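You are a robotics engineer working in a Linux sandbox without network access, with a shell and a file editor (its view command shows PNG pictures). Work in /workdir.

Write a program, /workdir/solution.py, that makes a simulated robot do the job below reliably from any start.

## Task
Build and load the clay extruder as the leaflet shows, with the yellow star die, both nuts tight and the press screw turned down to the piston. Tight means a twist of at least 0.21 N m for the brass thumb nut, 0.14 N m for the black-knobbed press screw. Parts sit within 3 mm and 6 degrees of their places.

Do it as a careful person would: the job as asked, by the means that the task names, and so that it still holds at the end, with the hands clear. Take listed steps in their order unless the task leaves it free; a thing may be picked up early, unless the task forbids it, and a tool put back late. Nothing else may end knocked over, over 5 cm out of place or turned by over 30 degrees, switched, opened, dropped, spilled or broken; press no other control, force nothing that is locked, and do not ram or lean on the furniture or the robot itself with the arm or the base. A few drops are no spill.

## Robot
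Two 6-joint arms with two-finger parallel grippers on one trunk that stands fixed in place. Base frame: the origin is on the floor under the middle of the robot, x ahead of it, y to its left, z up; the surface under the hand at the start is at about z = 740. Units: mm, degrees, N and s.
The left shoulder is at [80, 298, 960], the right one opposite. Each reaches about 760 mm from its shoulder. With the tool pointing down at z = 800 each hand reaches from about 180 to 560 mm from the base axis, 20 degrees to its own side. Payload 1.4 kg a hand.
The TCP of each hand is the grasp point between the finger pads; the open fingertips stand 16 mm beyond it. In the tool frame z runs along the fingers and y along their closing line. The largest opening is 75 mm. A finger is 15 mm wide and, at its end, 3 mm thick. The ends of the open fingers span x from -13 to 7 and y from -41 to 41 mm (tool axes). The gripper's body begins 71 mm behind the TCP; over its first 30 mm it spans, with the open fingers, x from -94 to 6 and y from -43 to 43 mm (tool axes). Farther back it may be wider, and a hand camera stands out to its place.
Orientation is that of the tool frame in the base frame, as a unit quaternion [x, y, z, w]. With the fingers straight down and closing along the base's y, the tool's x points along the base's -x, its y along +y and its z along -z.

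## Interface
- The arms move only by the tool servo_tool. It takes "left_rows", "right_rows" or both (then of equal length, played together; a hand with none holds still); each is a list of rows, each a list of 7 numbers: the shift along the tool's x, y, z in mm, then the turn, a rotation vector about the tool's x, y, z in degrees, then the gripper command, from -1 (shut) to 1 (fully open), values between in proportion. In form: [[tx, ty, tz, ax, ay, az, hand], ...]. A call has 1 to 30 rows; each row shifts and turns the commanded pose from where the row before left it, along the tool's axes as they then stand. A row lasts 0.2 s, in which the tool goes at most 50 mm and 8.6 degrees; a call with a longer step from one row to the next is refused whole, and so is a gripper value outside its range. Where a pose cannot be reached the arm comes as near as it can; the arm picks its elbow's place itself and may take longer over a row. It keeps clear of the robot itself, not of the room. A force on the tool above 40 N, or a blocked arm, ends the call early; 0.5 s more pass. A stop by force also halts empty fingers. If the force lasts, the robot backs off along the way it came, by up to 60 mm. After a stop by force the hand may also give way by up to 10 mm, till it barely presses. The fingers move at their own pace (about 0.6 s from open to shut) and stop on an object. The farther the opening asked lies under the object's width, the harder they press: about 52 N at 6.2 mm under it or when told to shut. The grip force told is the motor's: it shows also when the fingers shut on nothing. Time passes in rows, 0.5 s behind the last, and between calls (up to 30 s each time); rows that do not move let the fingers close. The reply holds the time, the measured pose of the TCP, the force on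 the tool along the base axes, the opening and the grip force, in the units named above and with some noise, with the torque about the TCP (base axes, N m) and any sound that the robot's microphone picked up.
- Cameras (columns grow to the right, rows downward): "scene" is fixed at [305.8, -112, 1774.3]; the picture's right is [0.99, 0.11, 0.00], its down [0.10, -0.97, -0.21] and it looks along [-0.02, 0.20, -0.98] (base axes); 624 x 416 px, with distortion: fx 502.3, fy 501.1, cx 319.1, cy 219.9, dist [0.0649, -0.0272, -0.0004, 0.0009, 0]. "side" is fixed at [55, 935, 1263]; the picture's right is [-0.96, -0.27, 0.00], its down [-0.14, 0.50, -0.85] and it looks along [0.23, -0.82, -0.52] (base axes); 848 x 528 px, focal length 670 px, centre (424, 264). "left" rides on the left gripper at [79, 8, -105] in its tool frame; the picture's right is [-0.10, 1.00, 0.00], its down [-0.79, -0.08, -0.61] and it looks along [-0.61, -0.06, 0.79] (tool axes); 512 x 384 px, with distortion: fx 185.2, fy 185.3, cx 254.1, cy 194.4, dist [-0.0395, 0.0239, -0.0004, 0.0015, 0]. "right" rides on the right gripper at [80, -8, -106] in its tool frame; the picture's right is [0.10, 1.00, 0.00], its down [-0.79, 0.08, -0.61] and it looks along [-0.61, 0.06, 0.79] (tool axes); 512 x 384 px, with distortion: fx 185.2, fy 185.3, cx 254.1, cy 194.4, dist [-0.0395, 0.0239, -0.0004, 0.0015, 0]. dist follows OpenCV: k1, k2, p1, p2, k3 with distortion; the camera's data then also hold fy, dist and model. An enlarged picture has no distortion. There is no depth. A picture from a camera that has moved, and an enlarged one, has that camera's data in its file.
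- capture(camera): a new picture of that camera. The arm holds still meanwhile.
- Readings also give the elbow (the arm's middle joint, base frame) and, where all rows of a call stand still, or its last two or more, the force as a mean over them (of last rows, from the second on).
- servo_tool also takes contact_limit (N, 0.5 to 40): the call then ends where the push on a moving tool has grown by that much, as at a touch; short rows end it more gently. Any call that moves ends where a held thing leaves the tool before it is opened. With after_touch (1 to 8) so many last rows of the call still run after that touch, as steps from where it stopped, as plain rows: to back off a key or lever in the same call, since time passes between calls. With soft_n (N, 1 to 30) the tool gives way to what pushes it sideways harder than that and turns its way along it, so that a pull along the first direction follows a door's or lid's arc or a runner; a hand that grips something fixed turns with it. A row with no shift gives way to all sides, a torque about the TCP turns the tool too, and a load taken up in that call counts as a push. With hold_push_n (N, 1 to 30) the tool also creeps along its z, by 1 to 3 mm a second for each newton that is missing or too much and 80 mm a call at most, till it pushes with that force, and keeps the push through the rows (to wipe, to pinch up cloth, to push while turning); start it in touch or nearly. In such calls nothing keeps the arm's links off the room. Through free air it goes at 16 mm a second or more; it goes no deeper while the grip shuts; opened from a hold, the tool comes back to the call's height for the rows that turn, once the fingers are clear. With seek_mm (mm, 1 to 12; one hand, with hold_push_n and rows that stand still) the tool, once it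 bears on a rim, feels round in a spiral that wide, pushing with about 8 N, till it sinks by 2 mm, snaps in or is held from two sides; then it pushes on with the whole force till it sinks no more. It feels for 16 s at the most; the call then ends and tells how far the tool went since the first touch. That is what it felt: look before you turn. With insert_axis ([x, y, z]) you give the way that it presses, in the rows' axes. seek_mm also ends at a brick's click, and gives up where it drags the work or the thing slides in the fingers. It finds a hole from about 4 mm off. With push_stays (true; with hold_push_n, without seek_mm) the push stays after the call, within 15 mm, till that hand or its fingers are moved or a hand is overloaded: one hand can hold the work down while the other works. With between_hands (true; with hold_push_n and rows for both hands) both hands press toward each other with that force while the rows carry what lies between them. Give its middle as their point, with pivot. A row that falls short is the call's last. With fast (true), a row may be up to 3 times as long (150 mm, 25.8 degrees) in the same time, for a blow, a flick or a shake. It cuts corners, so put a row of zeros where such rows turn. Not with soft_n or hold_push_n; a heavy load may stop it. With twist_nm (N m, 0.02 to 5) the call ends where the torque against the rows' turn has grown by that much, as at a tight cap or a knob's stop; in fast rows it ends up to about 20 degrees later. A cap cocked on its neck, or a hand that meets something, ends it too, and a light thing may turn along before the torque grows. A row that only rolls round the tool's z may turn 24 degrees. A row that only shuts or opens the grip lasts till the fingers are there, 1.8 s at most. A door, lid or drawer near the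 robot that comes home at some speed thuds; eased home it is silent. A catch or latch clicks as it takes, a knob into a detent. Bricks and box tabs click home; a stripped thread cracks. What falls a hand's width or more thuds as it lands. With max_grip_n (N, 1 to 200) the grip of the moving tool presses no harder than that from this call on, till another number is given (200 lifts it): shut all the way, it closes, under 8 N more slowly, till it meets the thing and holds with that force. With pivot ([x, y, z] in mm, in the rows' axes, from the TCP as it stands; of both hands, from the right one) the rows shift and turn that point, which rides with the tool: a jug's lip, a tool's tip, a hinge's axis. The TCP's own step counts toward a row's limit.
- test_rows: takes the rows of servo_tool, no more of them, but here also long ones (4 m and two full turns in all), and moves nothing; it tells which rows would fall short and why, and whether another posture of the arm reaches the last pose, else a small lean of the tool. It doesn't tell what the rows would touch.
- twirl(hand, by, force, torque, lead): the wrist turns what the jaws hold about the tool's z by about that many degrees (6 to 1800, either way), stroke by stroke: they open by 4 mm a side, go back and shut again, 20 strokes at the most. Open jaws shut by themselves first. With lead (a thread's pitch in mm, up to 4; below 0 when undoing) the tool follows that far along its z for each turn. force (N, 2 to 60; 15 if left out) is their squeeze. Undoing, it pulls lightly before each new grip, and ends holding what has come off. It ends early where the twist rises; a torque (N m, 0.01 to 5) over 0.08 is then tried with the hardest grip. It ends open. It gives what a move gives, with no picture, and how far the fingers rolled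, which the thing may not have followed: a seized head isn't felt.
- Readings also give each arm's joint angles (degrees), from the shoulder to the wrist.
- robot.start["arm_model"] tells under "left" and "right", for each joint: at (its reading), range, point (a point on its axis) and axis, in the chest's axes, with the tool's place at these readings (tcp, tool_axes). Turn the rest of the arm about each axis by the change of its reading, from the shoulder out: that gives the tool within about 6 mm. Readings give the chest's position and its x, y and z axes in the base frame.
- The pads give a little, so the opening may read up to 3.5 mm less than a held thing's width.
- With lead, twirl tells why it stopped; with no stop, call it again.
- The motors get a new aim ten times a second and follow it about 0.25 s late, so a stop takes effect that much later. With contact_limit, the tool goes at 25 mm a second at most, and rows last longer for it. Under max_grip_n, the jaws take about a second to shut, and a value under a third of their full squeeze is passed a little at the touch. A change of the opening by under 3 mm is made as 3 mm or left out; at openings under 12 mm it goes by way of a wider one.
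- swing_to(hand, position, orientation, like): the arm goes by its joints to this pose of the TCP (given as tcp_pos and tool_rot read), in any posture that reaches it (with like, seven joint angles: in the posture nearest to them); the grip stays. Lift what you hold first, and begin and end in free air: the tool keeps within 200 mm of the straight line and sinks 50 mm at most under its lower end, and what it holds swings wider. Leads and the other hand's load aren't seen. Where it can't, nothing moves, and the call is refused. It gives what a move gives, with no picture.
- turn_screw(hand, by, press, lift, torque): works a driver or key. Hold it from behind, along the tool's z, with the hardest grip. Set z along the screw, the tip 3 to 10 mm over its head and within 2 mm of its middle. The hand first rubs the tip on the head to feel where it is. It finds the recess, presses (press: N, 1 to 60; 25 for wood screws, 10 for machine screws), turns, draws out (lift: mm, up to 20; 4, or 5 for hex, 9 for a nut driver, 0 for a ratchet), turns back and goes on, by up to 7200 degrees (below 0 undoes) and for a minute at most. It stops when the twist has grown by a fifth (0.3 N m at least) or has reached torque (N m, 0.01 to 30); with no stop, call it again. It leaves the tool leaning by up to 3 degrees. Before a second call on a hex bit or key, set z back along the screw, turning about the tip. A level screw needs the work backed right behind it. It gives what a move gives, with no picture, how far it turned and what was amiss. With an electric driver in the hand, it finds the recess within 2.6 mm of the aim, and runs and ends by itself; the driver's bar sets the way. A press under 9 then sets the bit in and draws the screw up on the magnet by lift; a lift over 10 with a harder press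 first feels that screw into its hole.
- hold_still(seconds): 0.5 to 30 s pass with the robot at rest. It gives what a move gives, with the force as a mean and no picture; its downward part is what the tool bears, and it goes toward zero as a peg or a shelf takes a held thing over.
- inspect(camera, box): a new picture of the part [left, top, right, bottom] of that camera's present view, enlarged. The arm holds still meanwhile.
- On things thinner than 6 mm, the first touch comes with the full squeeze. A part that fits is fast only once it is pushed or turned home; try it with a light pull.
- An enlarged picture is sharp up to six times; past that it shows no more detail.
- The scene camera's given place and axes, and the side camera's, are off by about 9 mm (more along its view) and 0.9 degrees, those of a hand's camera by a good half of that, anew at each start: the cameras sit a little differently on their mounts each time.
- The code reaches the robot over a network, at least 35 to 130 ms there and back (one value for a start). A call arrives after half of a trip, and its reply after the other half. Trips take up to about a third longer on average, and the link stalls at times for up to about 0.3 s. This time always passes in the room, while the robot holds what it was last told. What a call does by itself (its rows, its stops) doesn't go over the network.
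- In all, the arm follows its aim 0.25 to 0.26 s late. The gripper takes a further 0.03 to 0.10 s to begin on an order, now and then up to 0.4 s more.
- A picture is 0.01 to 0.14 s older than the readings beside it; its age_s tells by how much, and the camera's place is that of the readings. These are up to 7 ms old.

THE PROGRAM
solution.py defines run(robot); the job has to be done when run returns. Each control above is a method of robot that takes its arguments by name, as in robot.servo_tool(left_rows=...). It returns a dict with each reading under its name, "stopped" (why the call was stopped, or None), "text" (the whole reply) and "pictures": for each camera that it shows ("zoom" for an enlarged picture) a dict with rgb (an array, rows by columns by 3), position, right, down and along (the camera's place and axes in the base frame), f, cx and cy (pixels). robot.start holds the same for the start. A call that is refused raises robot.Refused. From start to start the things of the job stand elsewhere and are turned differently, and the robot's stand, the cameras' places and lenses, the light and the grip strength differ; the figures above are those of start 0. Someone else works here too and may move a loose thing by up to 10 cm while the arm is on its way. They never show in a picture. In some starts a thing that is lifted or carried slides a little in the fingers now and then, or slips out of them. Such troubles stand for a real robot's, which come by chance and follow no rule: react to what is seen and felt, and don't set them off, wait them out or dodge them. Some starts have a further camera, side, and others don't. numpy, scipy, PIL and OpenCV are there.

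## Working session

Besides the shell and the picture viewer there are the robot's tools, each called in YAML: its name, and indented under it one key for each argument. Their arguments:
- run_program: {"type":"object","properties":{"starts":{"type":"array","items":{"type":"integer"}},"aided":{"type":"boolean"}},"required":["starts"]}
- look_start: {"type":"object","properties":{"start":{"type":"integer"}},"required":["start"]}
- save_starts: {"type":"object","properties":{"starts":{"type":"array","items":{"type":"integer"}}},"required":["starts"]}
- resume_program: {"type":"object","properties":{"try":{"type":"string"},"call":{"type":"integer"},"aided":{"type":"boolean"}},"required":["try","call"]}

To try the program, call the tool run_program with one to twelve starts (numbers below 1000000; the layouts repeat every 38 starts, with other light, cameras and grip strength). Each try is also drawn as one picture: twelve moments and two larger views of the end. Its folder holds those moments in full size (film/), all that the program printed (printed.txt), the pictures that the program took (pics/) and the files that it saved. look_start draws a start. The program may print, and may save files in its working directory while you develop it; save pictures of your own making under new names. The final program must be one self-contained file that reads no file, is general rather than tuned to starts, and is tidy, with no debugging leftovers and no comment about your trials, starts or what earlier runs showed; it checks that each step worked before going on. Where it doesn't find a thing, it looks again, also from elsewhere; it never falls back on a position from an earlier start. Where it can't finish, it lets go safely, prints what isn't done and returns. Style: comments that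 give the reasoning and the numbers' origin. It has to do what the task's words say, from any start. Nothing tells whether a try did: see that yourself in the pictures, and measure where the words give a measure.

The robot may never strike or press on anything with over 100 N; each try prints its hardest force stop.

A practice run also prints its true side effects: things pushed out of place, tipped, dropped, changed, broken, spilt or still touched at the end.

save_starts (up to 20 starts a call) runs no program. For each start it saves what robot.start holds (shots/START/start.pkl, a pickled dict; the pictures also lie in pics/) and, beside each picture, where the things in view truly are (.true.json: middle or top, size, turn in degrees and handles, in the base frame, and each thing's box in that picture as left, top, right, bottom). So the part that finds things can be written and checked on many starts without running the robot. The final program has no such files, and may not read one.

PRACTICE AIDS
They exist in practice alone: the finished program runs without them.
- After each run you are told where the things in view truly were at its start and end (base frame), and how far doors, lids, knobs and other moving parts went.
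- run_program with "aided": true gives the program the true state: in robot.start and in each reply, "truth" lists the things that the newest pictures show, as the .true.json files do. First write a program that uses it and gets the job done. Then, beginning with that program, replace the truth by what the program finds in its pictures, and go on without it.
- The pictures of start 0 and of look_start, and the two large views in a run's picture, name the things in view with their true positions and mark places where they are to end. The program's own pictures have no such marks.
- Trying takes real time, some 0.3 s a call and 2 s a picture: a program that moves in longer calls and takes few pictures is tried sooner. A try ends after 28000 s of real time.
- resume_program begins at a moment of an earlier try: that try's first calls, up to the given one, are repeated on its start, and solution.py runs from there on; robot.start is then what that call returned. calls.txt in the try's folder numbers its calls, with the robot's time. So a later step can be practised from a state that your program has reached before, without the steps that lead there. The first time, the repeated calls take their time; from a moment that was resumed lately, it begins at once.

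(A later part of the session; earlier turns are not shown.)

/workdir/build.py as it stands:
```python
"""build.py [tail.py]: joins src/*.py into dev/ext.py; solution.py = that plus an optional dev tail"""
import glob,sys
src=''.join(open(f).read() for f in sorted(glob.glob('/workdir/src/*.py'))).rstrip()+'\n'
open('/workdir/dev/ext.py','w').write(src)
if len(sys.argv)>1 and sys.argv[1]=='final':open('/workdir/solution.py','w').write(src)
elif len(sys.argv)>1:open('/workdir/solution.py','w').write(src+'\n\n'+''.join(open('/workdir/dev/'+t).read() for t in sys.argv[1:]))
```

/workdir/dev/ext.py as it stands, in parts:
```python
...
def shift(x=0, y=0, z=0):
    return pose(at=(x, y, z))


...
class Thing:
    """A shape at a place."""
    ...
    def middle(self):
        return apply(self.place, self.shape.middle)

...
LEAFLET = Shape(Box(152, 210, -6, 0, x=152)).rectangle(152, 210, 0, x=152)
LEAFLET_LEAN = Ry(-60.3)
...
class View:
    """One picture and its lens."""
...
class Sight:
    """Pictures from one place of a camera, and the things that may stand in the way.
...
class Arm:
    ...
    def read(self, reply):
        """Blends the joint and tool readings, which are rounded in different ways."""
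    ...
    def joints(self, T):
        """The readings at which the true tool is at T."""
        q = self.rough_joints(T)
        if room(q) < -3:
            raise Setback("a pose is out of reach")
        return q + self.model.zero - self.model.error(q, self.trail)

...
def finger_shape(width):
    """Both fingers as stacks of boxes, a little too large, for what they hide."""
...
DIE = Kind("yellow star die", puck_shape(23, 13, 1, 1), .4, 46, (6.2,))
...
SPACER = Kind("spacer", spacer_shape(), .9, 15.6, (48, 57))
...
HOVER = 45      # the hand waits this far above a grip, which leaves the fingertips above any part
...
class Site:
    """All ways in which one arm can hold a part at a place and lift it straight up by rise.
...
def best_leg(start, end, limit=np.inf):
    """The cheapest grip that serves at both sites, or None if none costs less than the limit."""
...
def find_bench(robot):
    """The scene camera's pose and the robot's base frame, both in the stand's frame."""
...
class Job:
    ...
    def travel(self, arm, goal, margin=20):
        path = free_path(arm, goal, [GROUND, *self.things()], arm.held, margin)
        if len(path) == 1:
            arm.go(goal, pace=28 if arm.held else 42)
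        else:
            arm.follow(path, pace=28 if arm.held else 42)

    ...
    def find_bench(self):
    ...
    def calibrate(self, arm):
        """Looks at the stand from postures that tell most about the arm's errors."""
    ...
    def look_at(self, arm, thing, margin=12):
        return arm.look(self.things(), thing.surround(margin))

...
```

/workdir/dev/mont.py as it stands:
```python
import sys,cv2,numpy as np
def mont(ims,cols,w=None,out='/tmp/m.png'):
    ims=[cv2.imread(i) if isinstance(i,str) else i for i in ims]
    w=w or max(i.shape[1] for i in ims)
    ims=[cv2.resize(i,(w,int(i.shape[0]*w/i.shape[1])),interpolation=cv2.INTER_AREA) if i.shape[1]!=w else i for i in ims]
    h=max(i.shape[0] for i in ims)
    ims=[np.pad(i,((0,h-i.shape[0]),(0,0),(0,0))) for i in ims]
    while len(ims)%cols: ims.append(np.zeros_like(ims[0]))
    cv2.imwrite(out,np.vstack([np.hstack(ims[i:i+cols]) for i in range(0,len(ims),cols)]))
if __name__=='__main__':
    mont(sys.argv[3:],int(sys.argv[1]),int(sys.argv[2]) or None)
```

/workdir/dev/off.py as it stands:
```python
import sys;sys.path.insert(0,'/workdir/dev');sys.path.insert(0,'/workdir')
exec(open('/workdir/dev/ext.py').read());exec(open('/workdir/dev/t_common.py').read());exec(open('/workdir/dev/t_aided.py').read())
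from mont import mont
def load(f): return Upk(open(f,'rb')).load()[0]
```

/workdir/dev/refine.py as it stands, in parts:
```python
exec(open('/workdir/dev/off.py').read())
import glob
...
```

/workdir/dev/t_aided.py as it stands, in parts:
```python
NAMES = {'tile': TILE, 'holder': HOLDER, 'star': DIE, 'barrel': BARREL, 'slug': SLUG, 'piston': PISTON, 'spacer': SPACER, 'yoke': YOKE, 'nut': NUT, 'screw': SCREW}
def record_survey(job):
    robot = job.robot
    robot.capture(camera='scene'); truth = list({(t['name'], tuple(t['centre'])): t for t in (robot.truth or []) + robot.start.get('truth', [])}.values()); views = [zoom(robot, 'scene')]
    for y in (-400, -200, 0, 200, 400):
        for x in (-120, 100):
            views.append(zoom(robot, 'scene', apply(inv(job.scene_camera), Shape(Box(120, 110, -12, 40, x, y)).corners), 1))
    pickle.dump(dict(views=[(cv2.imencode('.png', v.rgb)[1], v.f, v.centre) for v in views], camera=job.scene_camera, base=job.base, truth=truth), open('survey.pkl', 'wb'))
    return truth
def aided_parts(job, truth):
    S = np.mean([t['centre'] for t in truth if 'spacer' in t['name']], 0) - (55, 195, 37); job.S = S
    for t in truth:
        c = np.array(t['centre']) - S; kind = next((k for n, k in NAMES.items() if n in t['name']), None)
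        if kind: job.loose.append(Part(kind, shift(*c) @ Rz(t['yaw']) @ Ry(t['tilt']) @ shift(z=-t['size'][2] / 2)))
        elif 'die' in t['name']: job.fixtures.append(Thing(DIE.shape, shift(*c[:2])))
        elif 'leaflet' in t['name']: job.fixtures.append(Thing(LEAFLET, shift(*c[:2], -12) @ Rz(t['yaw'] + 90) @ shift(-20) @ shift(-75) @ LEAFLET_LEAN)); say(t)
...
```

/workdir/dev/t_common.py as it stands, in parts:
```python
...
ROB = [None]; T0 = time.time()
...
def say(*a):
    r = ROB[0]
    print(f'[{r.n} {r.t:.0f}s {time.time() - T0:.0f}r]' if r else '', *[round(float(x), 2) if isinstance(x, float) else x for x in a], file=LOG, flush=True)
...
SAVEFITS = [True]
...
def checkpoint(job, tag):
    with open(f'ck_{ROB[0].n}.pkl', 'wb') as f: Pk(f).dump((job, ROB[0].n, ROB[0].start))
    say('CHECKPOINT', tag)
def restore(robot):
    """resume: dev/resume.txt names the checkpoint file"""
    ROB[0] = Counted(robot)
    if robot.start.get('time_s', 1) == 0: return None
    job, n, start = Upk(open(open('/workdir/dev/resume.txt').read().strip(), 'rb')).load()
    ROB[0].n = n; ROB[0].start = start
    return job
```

View /tmp/m.png

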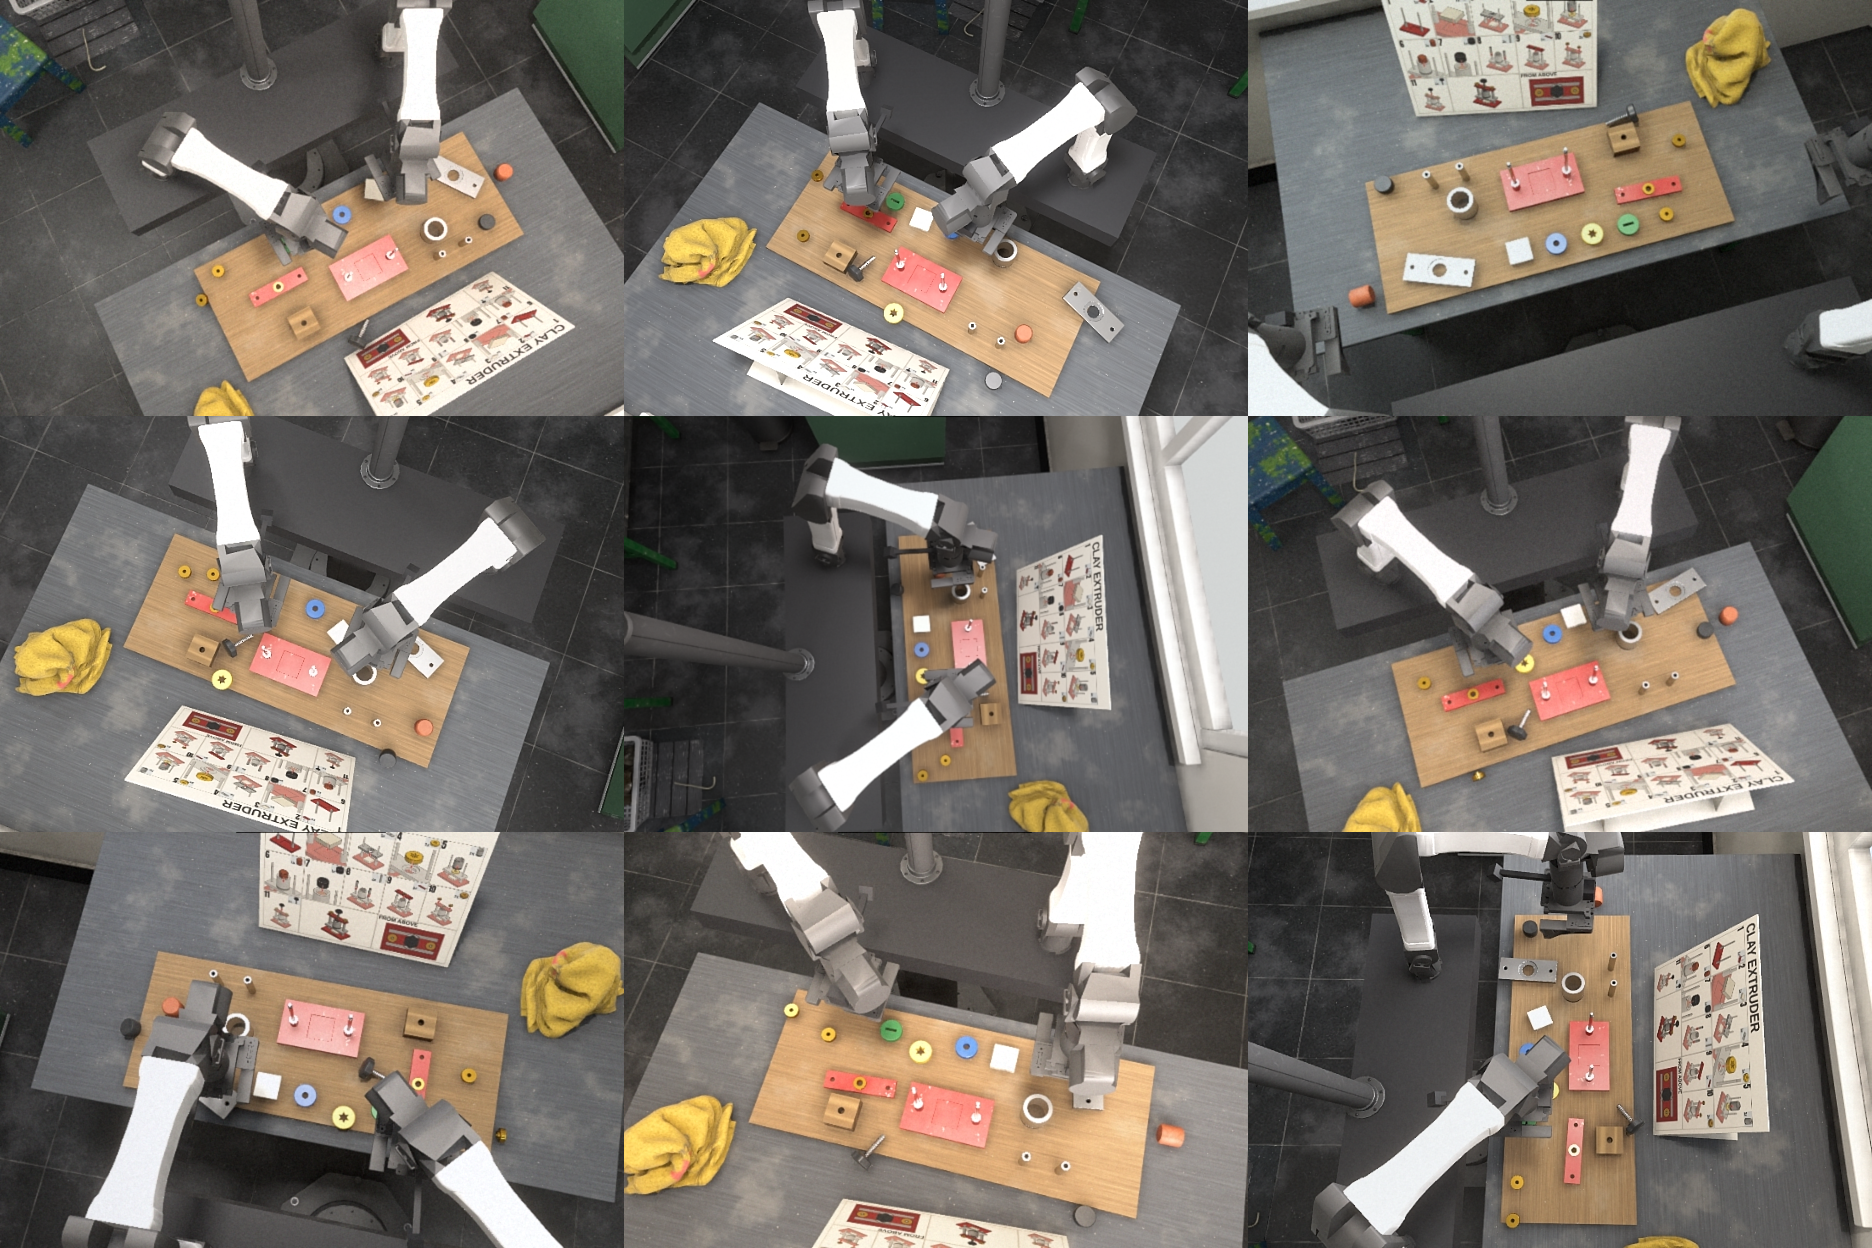

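```bash
cd /workdir; cat > dev/t_exp6.py <<'E'
def run(robot):
    restore(robot); robot = ROB[0]; SAVEFITS[0] = False
    job = Job(robot); job.find_bench(); truth = record_survey(job)
    if not any('leaflet' in t['name'] for t in truth): job.fixtures.append(Thing(LEAFLET, shift(175, -20, -12) @ LEAFLET_LEAN))
    aided_parts(job, truth); shots = []; done = set()
    for arm in job.arms[::-1]:
        job.calibrate(arm)
        for p in sorted(job.loose, key=lambda p: abs(p.middle[1])):
            if id(p) in done or (arm.name == 'right' and p.middle[1] + job.S[1] > 0): continue
            if p.kind is SPACER and p.middle[1] < 200: continue
            site = Site(arm, DIE, shift(*p.middle[:2], 2 * p.middle[2] - 10), HOVER, [job.stand, *job.fixtures[1:2], *[t for t in job.fixtures if t.shape is LEAFLET]])
            leg = best_leg(site, site)
            if leg is None: say('no look', p.kind.name, arm.name); continue
            try: job.travel(arm, arm.joints(shift(z=HOVER) @ leg.start))
            except Setback as e: say(e, p.kind.name); continue
            s = job.look_at(arm, p, 20); v = s.views[0]; done.add(id(p))
            shots.append(dict(name=p.kind.name, middle=p.middle, views=[(cv2.imencode('.png', v.rgb)[1], v.f, v.centre)], camera=s.camera, doubt=s.doubt, tool=arm.tool, width=arm.width))
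            pickle.dump(shots, open('close.pkl', 'wb'))
        checkpoint(job, arm.name)
E
python3 build.py t_common.py t_aided.py t_exp6.py
```

```text
(no output)
```

run_program:
  starts: [1,3,7,10,11,13,14,15,16,18,19,6]
  aided: true

```text
start 1: the program ran to its end; ended at 106 s after 86 calls; force stops 0; side effects: none; picture: runs/024_start1/film.png
truly, at the start (base frame, mm): white catch tile middle [320.0, 128.0, 758.0], turned -124.0 degrees; silver die holder middle [379.0, 319.0, 758.0], turned 34.0 degrees; yellow star die middle [351.0, -54.0, 758.0], turned -113.0 degrees; aluminium barrel middle [479.0, 199.0, 782.0], turned 176.0 degrees; terracotta clay slug middle [430.0, 431.0, 760.0], turned 108.0 degrees; black piston middle [520.0, 329.0, 764.0], turned -56.0 degrees; steel spacer tube middle [538.0, 180.0, 789.0], turned -90.0 degrees; steel spacer tube middle [538.0, 250.0, 789.0], turned -90.0 degrees; red yoke middle [423.0, -195.0, 759.0], turned -90.0 degrees; brass thumb nut middle [364.0, -371.0, 750.0], turned 150.0 degrees; brass thumb nut middle [321.0, -306.0, 759.0], turned -148.0 degrees; black-knobbed press screw middle [612.0, -67.0, 755.0], turned 13.0 degrees; green strip die middle [338.0, -135.0, 758.0], turned -90.0 degrees; blue coil die middle [338.0, 25.0, 758.0], turned -90.0 degrees; extruder parts board middle [438.0, 20.0, 761.0], turned -90.0 degrees; red extruder stand middle [483.0, 20.0, 827.0], turned -90.0 degrees
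truly, at the end (base frame, mm): white catch tile middle [320.0, 128.0, 758.0], turned -124.0 degrees; silver die holder middle [379.0, 319.0, 758.0], turned 34.0 degrees; yellow star die middle [351.0, -54.0, 758.0], turned -113.0 degrees; aluminium barrel middle [479.0, 199.0, 782.0], turned 176.0 degrees; terracotta clay slug middle [430.0, 431.0, 760.0], turned 108.0 degrees; black piston middle [520.0, 329.0, 764.0], turned -56.0 degrees; steel spacer tube middle [538.0, 180.0, 789.0], turned -90.0 degrees; steel spacer tube middle [538.0, 250.0, 789.0], turned -90.0 degrees; red yoke middle [423.0, -195.0, 759.0], turned -90.0 degrees; brass thumb nut middle [364.0, -371.0, 750.0], turned 150.0 degrees; brass thumb nut middle [321.0, -306.0, 759.0], turned -148.0 degrees; black-knobbed press screw middle [612.0, -67.0, 755.0], turned 13.0 degrees; folded yellow t-shirt middle [568.0, 395.0, 533.0], turned -89.0 degrees; washing board middle [573.0, 398.0, 496.0], turned -90.0 degrees; red extruder stand middle [483.0, 20.0, 827.0], turned -90.0 degrees; blue coil die middle [338.0, 25.0, 758.0], turned -90.0 degrees

start 3: the program ran to its end; ended at 109 s after 86 calls; force stops 0; side effects: none; picture: runs/024_start3/film.png
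truly, at the start (base frame, mm): white catch tile middle [299.0, -2.0, 758.0], turned -83.0 degrees; silver die holder middle [315.0, 461.0, 757.0], turned -107.0 degrees; yellow star die middle [536.0, 51.0, 758.0], turned -40.0 degrees; aluminium barrel middle [291.0, 218.0, 782.0], turned 130.0 degrees; terracotta clay slug middle [441.0, 339.0, 772.0], turned -52.0 degrees; black piston middle [564.0, 324.0, 752.0], turned 10.0 degrees; steel spacer tube middle [488.0, 230.0, 789.0], turned -90.0 degrees; steel spacer tube middle [488.0, 300.0, 789.0], turned -90.0 degrees; red yoke middle [348.0, -128.0, 759.0], turned -89.0 degrees; brass thumb nut middle [473.0, -239.0, 759.0], turned 45.0 degrees; brass thumb nut middle [319.0, -295.0, 759.0], turned -9.0 degrees; black-knobbed press screw middle [471.0, -68.0, 767.0], turned 165.0 degrees; green strip die middle [288.0, -85.0, 758.0], turned -90.0 degrees; blue coil die middle [288.0, 75.0, 758.0], turned -90.0 degrees; extruder parts board middle [388.0, 70.0, 761.0], turned -90.0 degrees; red extruder stand middle [433.0, 70.0, 827.0], turned -90.0 degrees
truly, at the end (base frame, mm): white catch tile middle [299.0, -2.0, 758.0], turned -83.0 degrees; silver die holder middle [315.0, 461.0, 757.0], turned -107.0 degrees; yellow star die middle [536.0, 51.0, 758.0], turned -40.0 degrees; aluminium barrel middle [291.0, 218.0, 782.0], turned 130.0 degrees; terracotta clay slug middle [441.0, 339.0, 772.0], turned -52.0 degrees; black piston middle [564.0, 324.0, 752.0], turned 10.0 degrees; steel spacer tube middle [488.0, 230.0, 789.0], turned -90.0 degrees; steel spacer tube middle [488.0, 300.0, 789.0], turned -90.0 degrees; red yoke middle [348.0, -128.0, 759.0], turned -89.0 degrees; brass thumb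 nut middle [473.0, -239.0, 759.0], turned 45.0 degrees; brass thumb nut middle [319.0, -295.0, 759.0], turned -9.0 degrees; black-knobbed press screw middle [471.0, -68.0, 767.0], turned 165.0 degrees; blue coil die middle [288.0, 75.0, 758.0], turned -90.0 degrees; extruder parts board middle [388.0, 70.0, 761.0], turned -90.0 degrees; red extruder stand middle [433.0, 70.0, 827.0], turned -90.0 degrees

start 7: the program ran to its end; ended at 104 s after 86 calls; force stops 0; side effects: none; picture: runs/024_start7/film.png
truly, at the start (base frame, mm): white catch tile middle [393.0, 155.0, 758.0], turned -90.0 degrees; silver die holder middle [398.0, 327.0, 758.0], turned -111.0 degrees; yellow star die middle [388.0, -5.0, 758.0], turned -90.0 degrees; aluminium barrel middle [520.0, 246.0, 782.0], turned 107.0 degrees; terracotta clay slug middle [387.0, 492.0, 759.0], turned 4.0 degrees; black piston middle [615.0, 406.0, 764.0], turned -115.0 degrees; steel spacer tube middle [588.0, 230.0, 789.0], turned -90.0 degrees; steel spacer tube middle [588.0, 300.0, 789.0], turned -90.0 degrees; red yoke middle [453.0, -150.0, 759.0], turned 87.0 degrees; brass thumb nut middle [388.0, -170.0, 759.0], turned -90.0 degrees; brass thumb nut middle [545.0, -250.0, 759.0], turned -36.0 degrees; black-knobbed press screw middle [631.0, -141.0, 767.0], turned 92.0 degrees; green strip die middle [388.0, -85.0, 758.0], turned -90.0 degrees
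truly, at the end (base frame, mm): white catch tile middle [393.0, 155.0, 758.0], turned -90.0 degrees; silver die holder middle [398.0, 327.0, 758.0], turned -111.0 degrees; yellow star die middle [388.0, -5.0, 758.0], turned -90.0 degrees; aluminium barrel middle [520.0, 246.0, 782.0], turned 107.0 degrees; terracotta clay slug middle [387.0, 492.0, 759.0], turned 4.0 degrees; black piston middle [615.0, 406.0, 764.0], turned -115.0 degrees; steel spacer tube middle [588.0, 230.0, 789.0], turned -90.0 degrees; steel spacer tube middle [588.0, 300.0, 789.0], turned -90.0 degrees; red yoke middle [453.0, -150.0, 759.0], turned 87.0 degrees; brass thumb nut middle [388.0, -170.0, 759.0], turned -90.0 degrees; brass thumb nut middle [545.0, -250.0, 759.0], turned -36.0 degrees; black-knobbed press screw middle [631.0, -141.0, 767.0], turned 92.0 degrees; blue coil die middle [388.0, 75.0, 758.0], turned -90.0 degrees; extruder parts board middle [488.0, 70.0, 761.0], turned -90.0 degrees; red extruder stand middle [533.0, 70.0, 827.0], turned -90.0 degrees

start 10: the program ran to its end; ended at 98 s after 86 calls; force stops 0; side effects: none; picture: runs/024_start10/film.png
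truly, at the start (base frame, mm): white catch tile middle [321.0, 55.0, 758.0], turned 150.0 degrees; silver die holder middle [291.0, 224.0, 758.0], turned -113.0 degrees; yellow star die middle [524.0, -164.0, 758.0], turned -58.0 degrees; aluminium barrel middle [393.0, 135.0, 782.0], turned -90.0 degrees; terracotta clay slug middle [456.0, 307.0, 772.0], turned 106.0 degrees; black piston middle [550.0, 257.0, 759.0], turned 21.0 degrees; steel spacer tube middle [488.0, 130.0, 789.0], turned -90.0 degrees; steel spacer tube middle [488.0, 200.0, 789.0], turned -90.0 degrees; red yoke middle [373.0, -245.0, 759.0], turned -90.0 degrees; brass thumb nut middle [301.0, -281.0, 759.0], turned 86.0 degrees; brass thumb nut middle [320.0, -346.0, 759.0], turned -126.0 degrees; black-knobbed press screw middle [429.0, -159.0, 767.0], turned 146.0 degrees; green strip die middle [288.0, -185.0, 758.0], turned -90.0 degrees; blue coil die middle [288.0, -25.0, 758.0], turned -90.0 degrees; extruder parts board middle [388.0, -30.0, 761.0], turned -90.0 degrees; red extruder stand middle [433.0, -30.0, 827.0], turned -90.0 degrees
truly, at the end (base frame, mm): white catch tile middle [321.0, 55.0, 758.0], turned 150.0 degrees; silver die holder middle [291.0, 224.0, 758.0], turned -113.0 degrees; yellow star die middle [524.0, -164.0, 758.0], turned -58.0 degrees; aluminium barrel middle [393.0, 135.0, 782.0], turned -90.0 degrees; terracotta clay slug middle [456.0, 307.0, 772.0], turned 106.0 degrees; black piston middle [550.0, 257.0, 759.0], turned 21.0 degrees; steel spacer tube middle [488.0, 130.0, 789.0], turned -90.0 degrees; steel spacer tube middle [488.0, 200.0, 789.0], turned -90.0 degrees; red yoke middle [373.0, -245.0, 759.0], turned -90.0 degrees;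 brass thumb nut middle [301.0, -281.0, 759.0], turned 86.0 degrees; brass thumb nut middle [320.0, -346.0, 759.0], turned -126.0 degrees; black-knobbed press screw middle [429.0, -159.0, 767.0], turned 146.0 degrees; red extruder stand middle [433.0, -30.0, 827.0], turned -90.0 degrees; extruder parts board middle [388.0, -30.0, 761.0], turned -90.0 degrees; blue coil die middle [288.0, -25.0, 758.0], turned -90.0 degrees; extruder leaflet middle [691.0, -11.0, 873.0], turned -85.0 degrees

start 11: the program ran to its end; ended at 104 s after 86 calls; force stops 0; side effects: none; picture: runs/024_start11/film.png
truly, at the start (base frame, mm): white catch tile middle [376.0, 158.0, 758.0], turned 167.0 degrees; silver die holder middle [417.0, 456.0, 757.0], turned 9.0 degrees; yellow star die middle [531.0, -73.0, 758.0], turned 25.0 degrees; aluminium barrel middle [443.0, 235.0, 782.0], turned -90.0 degrees; terracotta clay slug middle [400.0, 323.0, 772.0], turned -169.0 degrees; black piston middle [555.0, 373.0, 764.0], turned 84.0 degrees; steel spacer tube middle [538.0, 230.0, 789.0], turned -90.0 degrees; steel spacer tube middle [538.0, 300.0, 789.0], turned -90.0 degrees; red yoke middle [423.0, -145.0, 759.0], turned -90.0 degrees; brass thumb nut middle [345.0, -289.0, 759.0], turned -121.0 degrees; brass thumb nut middle [516.0, -207.0, 759.0], turned 144.0 degrees; black-knobbed press screw middle [572.0, 129.0, 767.0], turned -122.0 degrees; green strip die middle [338.0, -85.0, 758.0], turned -90.0 degrees; blue coil die middle [338.0, 75.0, 758.0], turned -90.0 degrees; extruder parts board middle [438.0, 70.0, 761.0], turned -90.0 degrees; red extruder stand middle [483.0, 70.0, 827.0], turned -90.0 degrees
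truly, at the end (base frame, mm): white catch tile middle [376.0, 158.0, 758.0], turned 167.0 degrees; silver die holder middle [417.0, 456.0, 757.0], turned 9.0 degrees; yellow star die middle [531.0, -73.0, 758.0], turned 25.0 degrees; aluminium barrel middle [443.0, 235.0, 782.0], turned -90.0 degrees; terracotta clay slug middle [400.0, 323.0, 772.0], turned -169.0 degrees; black piston middle [555.0, 373.0, 764.0], turned 84.0 degrees; steel spacer tube middle [538.0, 230.0, 789.0], turned -90.0 degrees; steel spacer tube middle [538.0, 300.0, 789.0], turned -90.0 degrees; red yoke middle [423.0, -145.0, 759.0], turned -90.0 degrees; brass thumb nut middle [345.0, -289.0, 759.0], turned -121.0 degrees; brass thumb nut middle [516.0, -207.0, 759.0], turned 144.0 degrees; black-knobbed press screw middle [572.0, 129.0, 767.0], turned -122.0 degrees; blue coil die middle [338.0, 75.0, 758.0], turned -90.0 degrees; red extruder stand middle [483.0, 70.0, 827.0], turned -90.0 degrees; extruder parts board middle [438.0, 70.0, 761.0], turned -90.0 degrees

start 13: the program ran to its end; ended at 99 s after 86 calls; force stops 0; side effects: none; picture: runs/024_start13/film.png
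truly, at the start (base frame, mm): white catch tile middle [293.0, 105.0, 758.0], turned -90.0 degrees; silver die holder middle [486.0, 350.0, 758.0], turned -64.0 degrees; yellow star die middle [288.0, -55.0, 758.0], turned -90.0 degrees; aluminium barrel middle [420.0, 188.0, 782.0], turned -62.0 degrees; terracotta clay slug middle [360.0, 264.0, 772.0], turned -15.0 degrees; black piston middle [225.0, 221.0, 759.0], turned -133.0 degrees; steel spacer tube middle [488.0, 180.0, 789.0], turned -90.0 degrees; steel spacer tube middle [488.0, 250.0, 789.0], turned -90.0 degrees; red yoke middle [373.0, -195.0, 759.0], turned -90.0 degrees; brass thumb nut middle [267.0, -337.0, 759.0], turned 126.0 degrees; brass thumb nut middle [335.0, -301.0, 759.0], turned 4.0 degrees; black-knobbed press screw middle [444.0, -123.0, 767.0], turned 1.0 degrees; green strip die middle [288.0, -135.0, 758.0], turned -90.0 degrees; blue coil die middle [288.0, 25.0, 758.0], turned -90.0 degrees; red extruder stand middle [433.0, 20.0, 827.0], turned -90.0 degrees; extruder parts board middle [388.0, 20.0, 761.0], turned -90.0 degrees
truly, at the end (base frame, mm): white catch tile middle [293.0, 105.0, 758.0], turned -90.0 degrees; silver die holder middle [486.0, 350.0, 758.0], turned -64.0 degrees; yellow star die middle [288.0, -55.0, 758.0], turned -90.0 degrees; aluminium barrel middle [420.0, 188.0, 782.0], turned -62.0 degrees; terracotta clay slug middle [360.0, 264.0, 772.0], turned -15.0 degrees; black piston middle [225.0, 221.0, 759.0], turned -133.0 degrees; steel spacer tube middle [488.0, 180.0, 789.0], turned -90.0 degrees; steel spacer tube middle [488.0, 250.0, 789.0], turned -90.0 degrees; red yoke middle [373.0, -195.0, 759.0], turned -90.0 degrees; brass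 thumb nut middle [267.0, -337.0, 759.0], turned 126.0 degrees; brass thumb nut middle [335.0, -301.0, 759.0], turned 4.0 degrees; black-knobbed press screw middle [444.0, -123.0, 767.0], turned 1.0 degrees; red extruder stand middle [433.0, 20.0, 827.0], turned -90.0 degrees; extruder parts board middle [388.0, 20.0, 761.0], turned -90.0 degrees; extruder leaflet middle [683.0, 42.0, 873.0], turned -96.0 degrees; blue coil die middle [288.0, 25.0, 758.0], turned -90.0 degrees

start 14: the program ran to its end; ended at 109 s after 86 calls; force stops 0; side effects: none; picture: runs/024_start14/film.png
truly, at the start (base frame, mm): white catch tile middle [407.0, 223.0, 758.0], turned -37.0 degrees; silver die holder middle [396.0, 386.0, 758.0], turned 105.0 degrees; yellow star die middle [424.0, 34.0, 758.0], turned -144.0 degrees; aluminium barrel middle [493.0, 285.0, 782.0], turned -90.0 degrees; terracotta clay slug middle [486.0, 546.0, 759.0], turned -175.0 degrees; black piston middle [664.0, 388.0, 752.0], turned -65.0 degrees; steel spacer tube middle [588.0, 280.0, 789.0], turned -90.0 degrees; steel spacer tube middle [588.0, 350.0, 789.0], turned -90.0 degrees; red yoke middle [473.0, -95.0, 759.0], turned -90.0 degrees; brass thumb nut middle [556.0, -156.0, 759.0], turned 55.0 degrees; brass thumb nut middle [421.0, -175.0, 759.0], turned 5.0 degrees; black-knobbed press screw middle [689.0, -94.0, 755.0], turned -100.0 degrees; green strip die middle [388.0, -35.0, 758.0], turned -90.0 degrees; blue coil die middle [388.0, 125.0, 758.0], turned -90.0 degrees; extruder parts board middle [488.0, 120.0, 761.0], turned -90.0 degrees; red extruder stand middle [533.0, 120.0, 827.0], turned -90.0 degrees
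truly, at the end (base frame, mm): white catch tile middle [407.0, 223.0, 758.0], turned -37.0 degrees; silver die holder middle [396.0, 386.0, 758.0], turned 105.0 degrees; yellow star die middle [424.0, 34.0, 758.0], turned -144.0 degrees; aluminium barrel middle [493.0, 285.0, 782.0], turned -90.0 degrees; terracotta clay slug middle [486.0, 546.0, 759.0], turned -175.0 degrees; black piston middle [664.0, 388.0, 752.0], turned -65.0 degrees; steel spacer tube middle [588.0, 280.0, 789.0], turned -90.0 degrees; steel spacer tube middle [588.0, 350.0, 789.0], turned -90.0 degrees; red yoke middle [473.0, -95.0, 759.0], turned -90.0 degrees; brass thumb nut middle [556.0, -156.0, 759.0], turned 55.0 degrees; brass thumb nut middle [421.0, -175.0, 759.0], turned 5.0 degrees; black-knobbed press screw middle [689.0, -94.0, 755.0], turned -100.0 degrees; red extruder stand middle [533.0, 120.0, 827.0], turned -90.0 degrees; blue coil die middle [388.0, 125.0, 758.0], turned -90.0 degrees; extruder parts board middle [488.0, 120.0, 761.0], turned -90.0 degrees

start 15: the program ran to its end; ended at 106 s after 86 calls; force stops 0; side effects: none; picture: runs/024_start15/film.png
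truly, at the start (base frame, mm): white catch tile middle [260.0, 88.0, 758.0], turned -89.0 degrees; silver die holder middle [275.0, 349.0, 758.0], turned -76.0 degrees; yellow star die middle [337.0, -61.0, 758.0], turned -62.0 degrees; aluminium barrel middle [355.0, 194.0, 782.0], turned -157.0 degrees; terracotta clay slug middle [377.0, 446.0, 760.0], turned -79.0 degrees; black piston middle [395.0, 377.0, 764.0], turned -130.0 degrees; steel spacer tube middle [488.0, 180.0, 789.0], turned -90.0 degrees; steel spacer tube middle [488.0, 250.0, 789.0], turned -90.0 degrees; red yoke middle [373.0, -195.0, 759.0], turned -90.0 degrees; brass thumb nut middle [312.0, -295.0, 759.0], turned 157.0 degrees; brass thumb nut middle [553.0, -234.0, 754.0], turned 96.0 degrees; black-knobbed press screw middle [472.0, -106.0, 767.0], turned 138.0 degrees; green strip die middle [288.0, -135.0, 758.0], turned -90.0 degrees; blue coil die middle [288.0, 25.0, 758.0], turned -90.0 degrees; red extruder stand middle [433.0, 20.0, 827.0], turned -90.0 degrees; extruder parts board middle [388.0, 20.0, 761.0], turned -90.0 degrees
truly, at the end (base frame, mm): white catch tile middle [260.0, 88.0, 758.0], turned -89.0 degrees; silver die holder middle [275.0, 349.0, 758.0], turned -76.0 degrees; yellow star die middle [337.0, -61.0, 758.0], turned -62.0 degrees; aluminium barrel middle [355.0, 194.0, 782.0], turned -157.0 degrees; terracotta clay slug middle [377.0, 446.0, 760.0], turned -79.0 degrees; black piston middle [395.0, 377.0, 764.0], turned -130.0 degrees; steel spacer tube middle [488.0, 180.0, 789.0], turned -90.0 degrees; steel spacer tube middle [488.0, 250.0, 789.0], turned -90.0 degrees; red yoke middle [373.0, -195.0, 759.0], turned -90.0 degrees; brass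 thumb nut middle [312.0, -295.0, 759.0], turned 157.0 degrees; brass thumb nut middle [553.0, -234.0, 754.0], turned 96.0 degrees; black-knobbed press screw middle [472.0, -106.0, 767.0], turned 138.0 degrees; folded yellow t-shirt middle [518.0, 395.0, 533.0], turned -89.0 degrees; washing board middle [523.0, 398.0, 496.0], turned -90.0 degrees; red extruder stand middle [433.0, 20.0, 827.0], turned -90.0 degrees; blue coil die middle [288.0, 25.0, 758.0], turned -90.0 degrees

start 16: the program ran to its end; ended at 111 s after 86 calls; force stops 0; side effects: none; picture: runs/024_start16/film.png
truly, at the start (base frame, mm): white catch tile middle [393.0, 255.0, 758.0], turned -90.0 degrees; silver die holder middle [367.0, 379.0, 758.0], turned 64.0 degrees; yellow star die middle [359.0, 90.0, 758.0], turned 10.0 degrees; aluminium barrel middle [493.0, 335.0, 782.0], turned -90.0 degrees; terracotta clay slug middle [515.0, 480.0, 772.0], turned -160.0 degrees; black piston middle [459.0, 561.0, 759.0], turned 30.0 degrees; steel spacer tube middle [588.0, 330.0, 789.0], turned -90.0 degrees; steel spacer tube middle [588.0, 400.0, 789.0], turned -90.0 degrees; red yoke middle [454.0, -46.0, 759.0], turned -180.0 degrees; brass thumb nut middle [384.0, -224.0, 754.0], turned 3.0 degrees; brass thumb nut middle [491.0, -144.0, 759.0], turned -81.0 degrees; black-knobbed press screw middle [458.0, 37.0, 767.0], turned -107.0 degrees; green strip die middle [388.0, 15.0, 758.0], turned -90.0 degrees; blue coil die middle [388.0, 175.0, 758.0], turned -90.0 degrees; extruder parts board middle [488.0, 170.0, 761.0], turned -90.0 degrees; red extruder stand middle [533.0, 170.0, 827.0], turned -90.0 degrees
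truly, at the end (base frame, mm): white catch tile middle [393.0, 255.0, 758.0], turned -90.0 degrees; silver die holder middle [367.0, 379.0, 758.0], turned 64.0 degrees; yellow star die middle [359.0, 90.0, 758.0], turned 10.0 degrees; aluminium barrel middle [493.0, 335.0, 782.0], turned -90.0 degrees; terracotta clay slug middle [515.0, 480.0, 772.0], turned -160.0 degrees; black piston middle [459.0, 561.0, 759.0], turned 30.0 degrees; steel spacer tube middle [588.0, 330.0, 789.0], turned -90.0 degrees; steel spacer tube middle [588.0, 400.0, 789.0], turned -90.0 degrees; red yoke middle [454.0, -46.0, 759.0], turned -180.0 degrees; brass thumb nut middle [384.0, -224.0, 754.0], turned 3.0 degrees; brass thumb nut middle [491.0, -144.0, 759.0], turned -81.0 degrees; black-knobbed press screw middle [458.0, 37.0, 767.0], turned -107.0 degrees; blue coil die middle [388.0, 175.0, 758.0], turned -90.0 degrees; red extruder stand middle [533.0, 170.0, 827.0], turned -90.0 degrees; extruder parts board middle [488.0, 170.0, 761.0], turned -90.0 degrees

start 18: the program ran to its end; ended at 108 s after 86 calls; force stops 0; side effects: none; picture: runs/024_start18/film.png
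truly, at the start (base frame, mm): white catch tile middle [293.0, 255.0, 758.0], turned -90.0 degrees; silver die holder middle [287.0, 422.0, 758.0], turned -171.0 degrees; yellow star die middle [319.0, 86.0, 758.0], turned 139.0 degrees; aluminium barrel middle [393.0, 335.0, 782.0], turned -90.0 degrees; terracotta clay slug middle [372.0, 591.0, 759.0], turned 2.0 degrees; black piston middle [557.0, 459.0, 752.0], turned 165.0 degrees; steel spacer tube middle [488.0, 330.0, 789.0], turned -90.0 degrees; steel spacer tube middle [488.0, 400.0, 789.0], turned -90.0 degrees; red yoke middle [413.0, -15.0, 759.0], turned 94.0 degrees; brass thumb nut middle [294.0, -200.0, 759.0], turned -24.0 degrees; brass thumb nut middle [328.0, -108.0, 759.0], turned -53.0 degrees; black-knobbed press screw middle [534.0, 44.0, 760.0], turned 70.0 degrees; green strip die middle [288.0, 15.0, 758.0], turned -90.0 degrees; blue coil die middle [288.0, 175.0, 758.0], turned -90.0 degrees; extruder parts board middle [388.0, 170.0, 761.0], turned -90.0 degrees; red extruder stand middle [433.0, 170.0, 827.0], turned -90.0 degrees
truly, at the end (base frame, mm): white catch tile middle [293.0, 255.0, 758.0], turned -90.0 degrees; silver die holder middle [287.0, 422.0, 758.0], turned -171.0 degrees; yellow star die middle [319.0, 86.0, 758.0], turned 139.0 degrees; aluminium barrel middle [393.0, 335.0, 782.0], turned -90.0 degrees; terracotta clay slug middle [372.0, 591.0, 759.0], turned 2.0 degrees; black piston middle [557.0, 459.0, 752.0], turned 165.0 degrees; steel spacer tube middle [488.0, 330.0, 789.0], turned -90.0 degrees; steel spacer tube middle [488.0, 400.0, 789.0], turned -90.0 degrees; red yoke middle [413.0, -15.0, 759.0], turned 94.0 degrees; brass thumb nut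 middle [294.0, -200.0, 759.0], turned -24.0 degrees; brass thumb nut middle [328.0, -108.0, 759.0], turned -53.0 degrees; black-knobbed press screw middle [534.0, 44.0, 760.0], turned 70.0 degrees; blue coil die middle [288.0, 175.0, 758.0], turned -90.0 degrees; red extruder stand middle [433.0, 170.0, 827.0], turned -90.0 degrees; extruder parts board middle [388.0, 170.0, 761.0], turned -90.0 degrees

start 19: the program ran to its end; ended at 114 s after 86 calls; force stops 0; side effects: none; picture: runs/024_start19/film.png
truly, at the start (base frame, mm): white catch tile middle [312.0, 213.0, 758.0], turned -157.0 degrees; silver die holder middle [279.0, 340.0, 758.0], turned -3.0 degrees; yellow star die middle [339.0, 34.0, 758.0], turned -61.0 degrees; aluminium barrel middle [393.0, 285.0, 782.0], turned -90.0 degrees; terracotta clay slug middle [447.0, 548.0, 759.0], turned 3.0 degrees; black piston middle [281.0, 452.0, 764.0], turned -125.0 degrees; steel spacer tube middle [488.0, 280.0, 789.0], turned -90.0 degrees; steel spacer tube middle [488.0, 350.0, 789.0], turned -90.0 degrees; red yoke middle [399.0, -103.0, 759.0], turned 86.0 degrees; brass thumb nut middle [273.0, -174.0, 759.0], turned 85.0 degrees; brass thumb nut middle [267.0, -253.0, 759.0], turned -85.0 degrees; black-knobbed press screw middle [521.0, -26.0, 767.0], turned 70.0 degrees; green strip die middle [288.0, -35.0, 758.0], turned -90.0 degrees; blue coil die middle [288.0, 125.0, 758.0], turned -90.0 degrees; extruder parts board middle [388.0, 120.0, 761.0], turned -90.0 degrees; red extruder stand middle [433.0, 120.0, 827.0], turned -90.0 degrees
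truly, at the end (base frame, mm): white catch tile middle [312.0, 213.0, 758.0], turned -157.0 degrees; silver die holder middle [279.0, 340.0, 758.0], turned -3.0 degrees; yellow star die middle [339.0, 34.0, 758.0], turned -61.0 degrees; aluminium barrel middle [393.0, 285.0, 782.0], turned -90.0 degrees; terracotta clay slug middle [447.0, 548.0, 759.0], turned 3.0 degrees; black piston middle [281.0, 452.0, 764.0], turned -125.0 degrees; steel spacer tube middle [488.0, 280.0, 789.0], turned -90.0 degrees; steel spacer tube middle [488.0, 350.0, 789.0], turned -90.0 degrees; red yoke middle [399.0, -103.0, 759.0], turned 86.0 degrees; brass thumb nut middle [273.0, -174.0, 759.0], turned 85.0 degrees; brass thumb nut middle [267.0, -253.0, 759.0], turned -85.0 degrees; black-knobbed press screw middle [521.0, -26.0, 767.0], turned 70.0 degrees; red extruder stand middle [433.0, 120.0, 827.0], turned -90.0 degrees

start 6: the program ran to its end; ended at 105 s after 86 calls; force stops 0; side effects: none; picture: runs/024_start6/film.png
truly, at the start (base frame, mm): white catch tile middle [393.0, 155.0, 758.0], turned -90.0 degrees; silver die holder middle [398.0, 290.0, 758.0], turned -90.0 degrees; yellow star die middle [364.0, -161.0, 758.0], turned 172.0 degrees; aluminium barrel middle [509.0, 237.0, 782.0], turned 134.0 degrees; terracotta clay slug middle [470.0, 486.0, 760.0], turned -173.0 degrees; black piston middle [418.0, 407.0, 764.0], turned -117.0 degrees; steel spacer tube middle [588.0, 230.0, 789.0], turned -90.0 degrees; steel spacer tube middle [588.0, 300.0, 789.0], turned -90.0 degrees; red yoke middle [493.0, -121.0, 759.0], turned -89.0 degrees; brass thumb nut middle [397.0, -255.0, 759.0], turned -17.0 degrees; brass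 thumb nut middle [551.0, -189.0, 759.0], turned 10.0 degrees; black-knobbed press screw middle [570.0, -80.0, 767.0], turned -25.0 degrees; green strip die middle [388.0, -85.0, 758.0], turned -90.0 degrees
truly, at the end (base frame, mm): white catch tile middle [393.0, 155.0, 758.0], turned -90.0 degrees; silver die holder middle [398.0, 290.0, 758.0], turned -90.0 degrees; yellow star die middle [364.0, -161.0, 758.0], turned 172.0 degrees; aluminium barrel middle [509.0, 237.0, 782.0], turned 134.0 degrees; terracotta clay slug middle [470.0, 486.0, 760.0], turned -173.0 degrees; black piston middle [418.0, 407.0, 764.0], turned -117.0 degrees; steel spacer tube middle [588.0, 230.0, 789.0], turned -90.0 degrees; steel spacer tube middle [588.0, 300.0, 789.0], turned -90.0 degrees; red yoke middle [493.0, -121.0, 759.0], turned -89.0 degrees; brass thumb nut middle [397.0, -255.0, 759.0], turned -17.0 degrees; brass thumb nut middle [551.0, -189.0, 759.0], turned 10.0 degrees; black-knobbed press screw middle [570.0, -80.0, 767.0], turned -25.0 degrees; blue coil die middle [388.0, 75.0, 758.0], turned -90.0 degrees; red extruder stand middle [533.0, 70.0, 827.0], turned -90.0 degrees; extruder parts board middle [488.0, 70.0, 761.0], turned -90.0 degrees
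```

```bash
cd /workdir
tail -qn1 runs/024_start*/log.txt | cut -c1-60 | tr '\n' ' '; grep -h "no look\|free way" runs/024_start*/log.txt
cat > dev/sv.py <<'E'
exec(open('/workdir/dev/off.py').read())
import glob
def mkview(t): 
    png,f,c=t; return View(dict(rgb=cv2.imdecode(png,1),f=f,cx=c[0]+.5,cy=c[1]+.5))
SURV={int(f.split('start')[1].split('/')[0]):f for f in sorted(glob.glob('/workdir/runs/0*/survey.pkl'))}
def survey_data(s):
    d=pickle.load(open(SURV[s],'rb')); d['views']=[mkview(v) for v in d['views']]
    S=np.mean([t['centre'] for t in d['truth'] if 'spacer' in t['name']],0)-(55,195,37)
    d['S']=S; d['parts']=[(k,np.array(t['centre'])-S,t) for t in d['truth'] for n,k in NAMES.items() if n in t['name']]
    return d
def close_data(s):
    out=[]
    for c in pickle.load(open(SURV[s].replace('survey','close'),'rb')):
        out.append((c['name'],c['middle'],Sight([mkview(c['views'][0])],c['camera'],c['doubt'],[Thing(finger_shape(round(c['width'])),c['tool'])])))
    return out
E
cat > /tmp/a.py <<'E'
exec(open('/workdir/dev/sv.py').read())
print(sorted(SURV))
ims=[]
for s in (1,3,7,10,11,14,15,18):
    ims+=[c[2].views[0].rgb[...,::-1] for c in close_data(s) if 'screw' in c[0]]
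for s,n,i in ((1,'nut',1),(15,'nut',0),(16,'nut',1),(10,'piston',0),(13,'piston',0),(3,'holder',0),(7,'slug',0),(1,'slug',0)):
    L=[c for c in close_data(s) if n in c[0]]; c=min(L,key=lambda c:c[1][2]); ims.append(c[2].views[0].rgb[...,::-1])
cv2.imwrite('/tmp/m.png',np.vstack([np.hstack([cv2.resize(i,(400,300)) for i in ims[k:k+4]]) for k in range(0,16,4)]))
E
python3 /tmp/a.py
```

```text
[86 106s 99r] CHECKPOINT left [86 98s 96r] CHECKPOINT left [86 104s 99r] CHECKPOINT left [86 99s 93r] CHECKPOINT left [86 109s 103r] CHECKPOINT left [86 106s 103r] CHECKPOINT left [86 111s 104r] CHECKPOINT left [86 108s 104r] CHECKPOINT left [86 114s 104r] CHECKPOINT left [86 109s 99r] CHECKPOINT left [86 105s 96r] CHECKPOINT left [86 104s 97r] CHECKPOINT left [0, 1, 2, 3, 4, 5, 6, 7, 10, 11, 13, 14, 15, 16, 18, 19]
```

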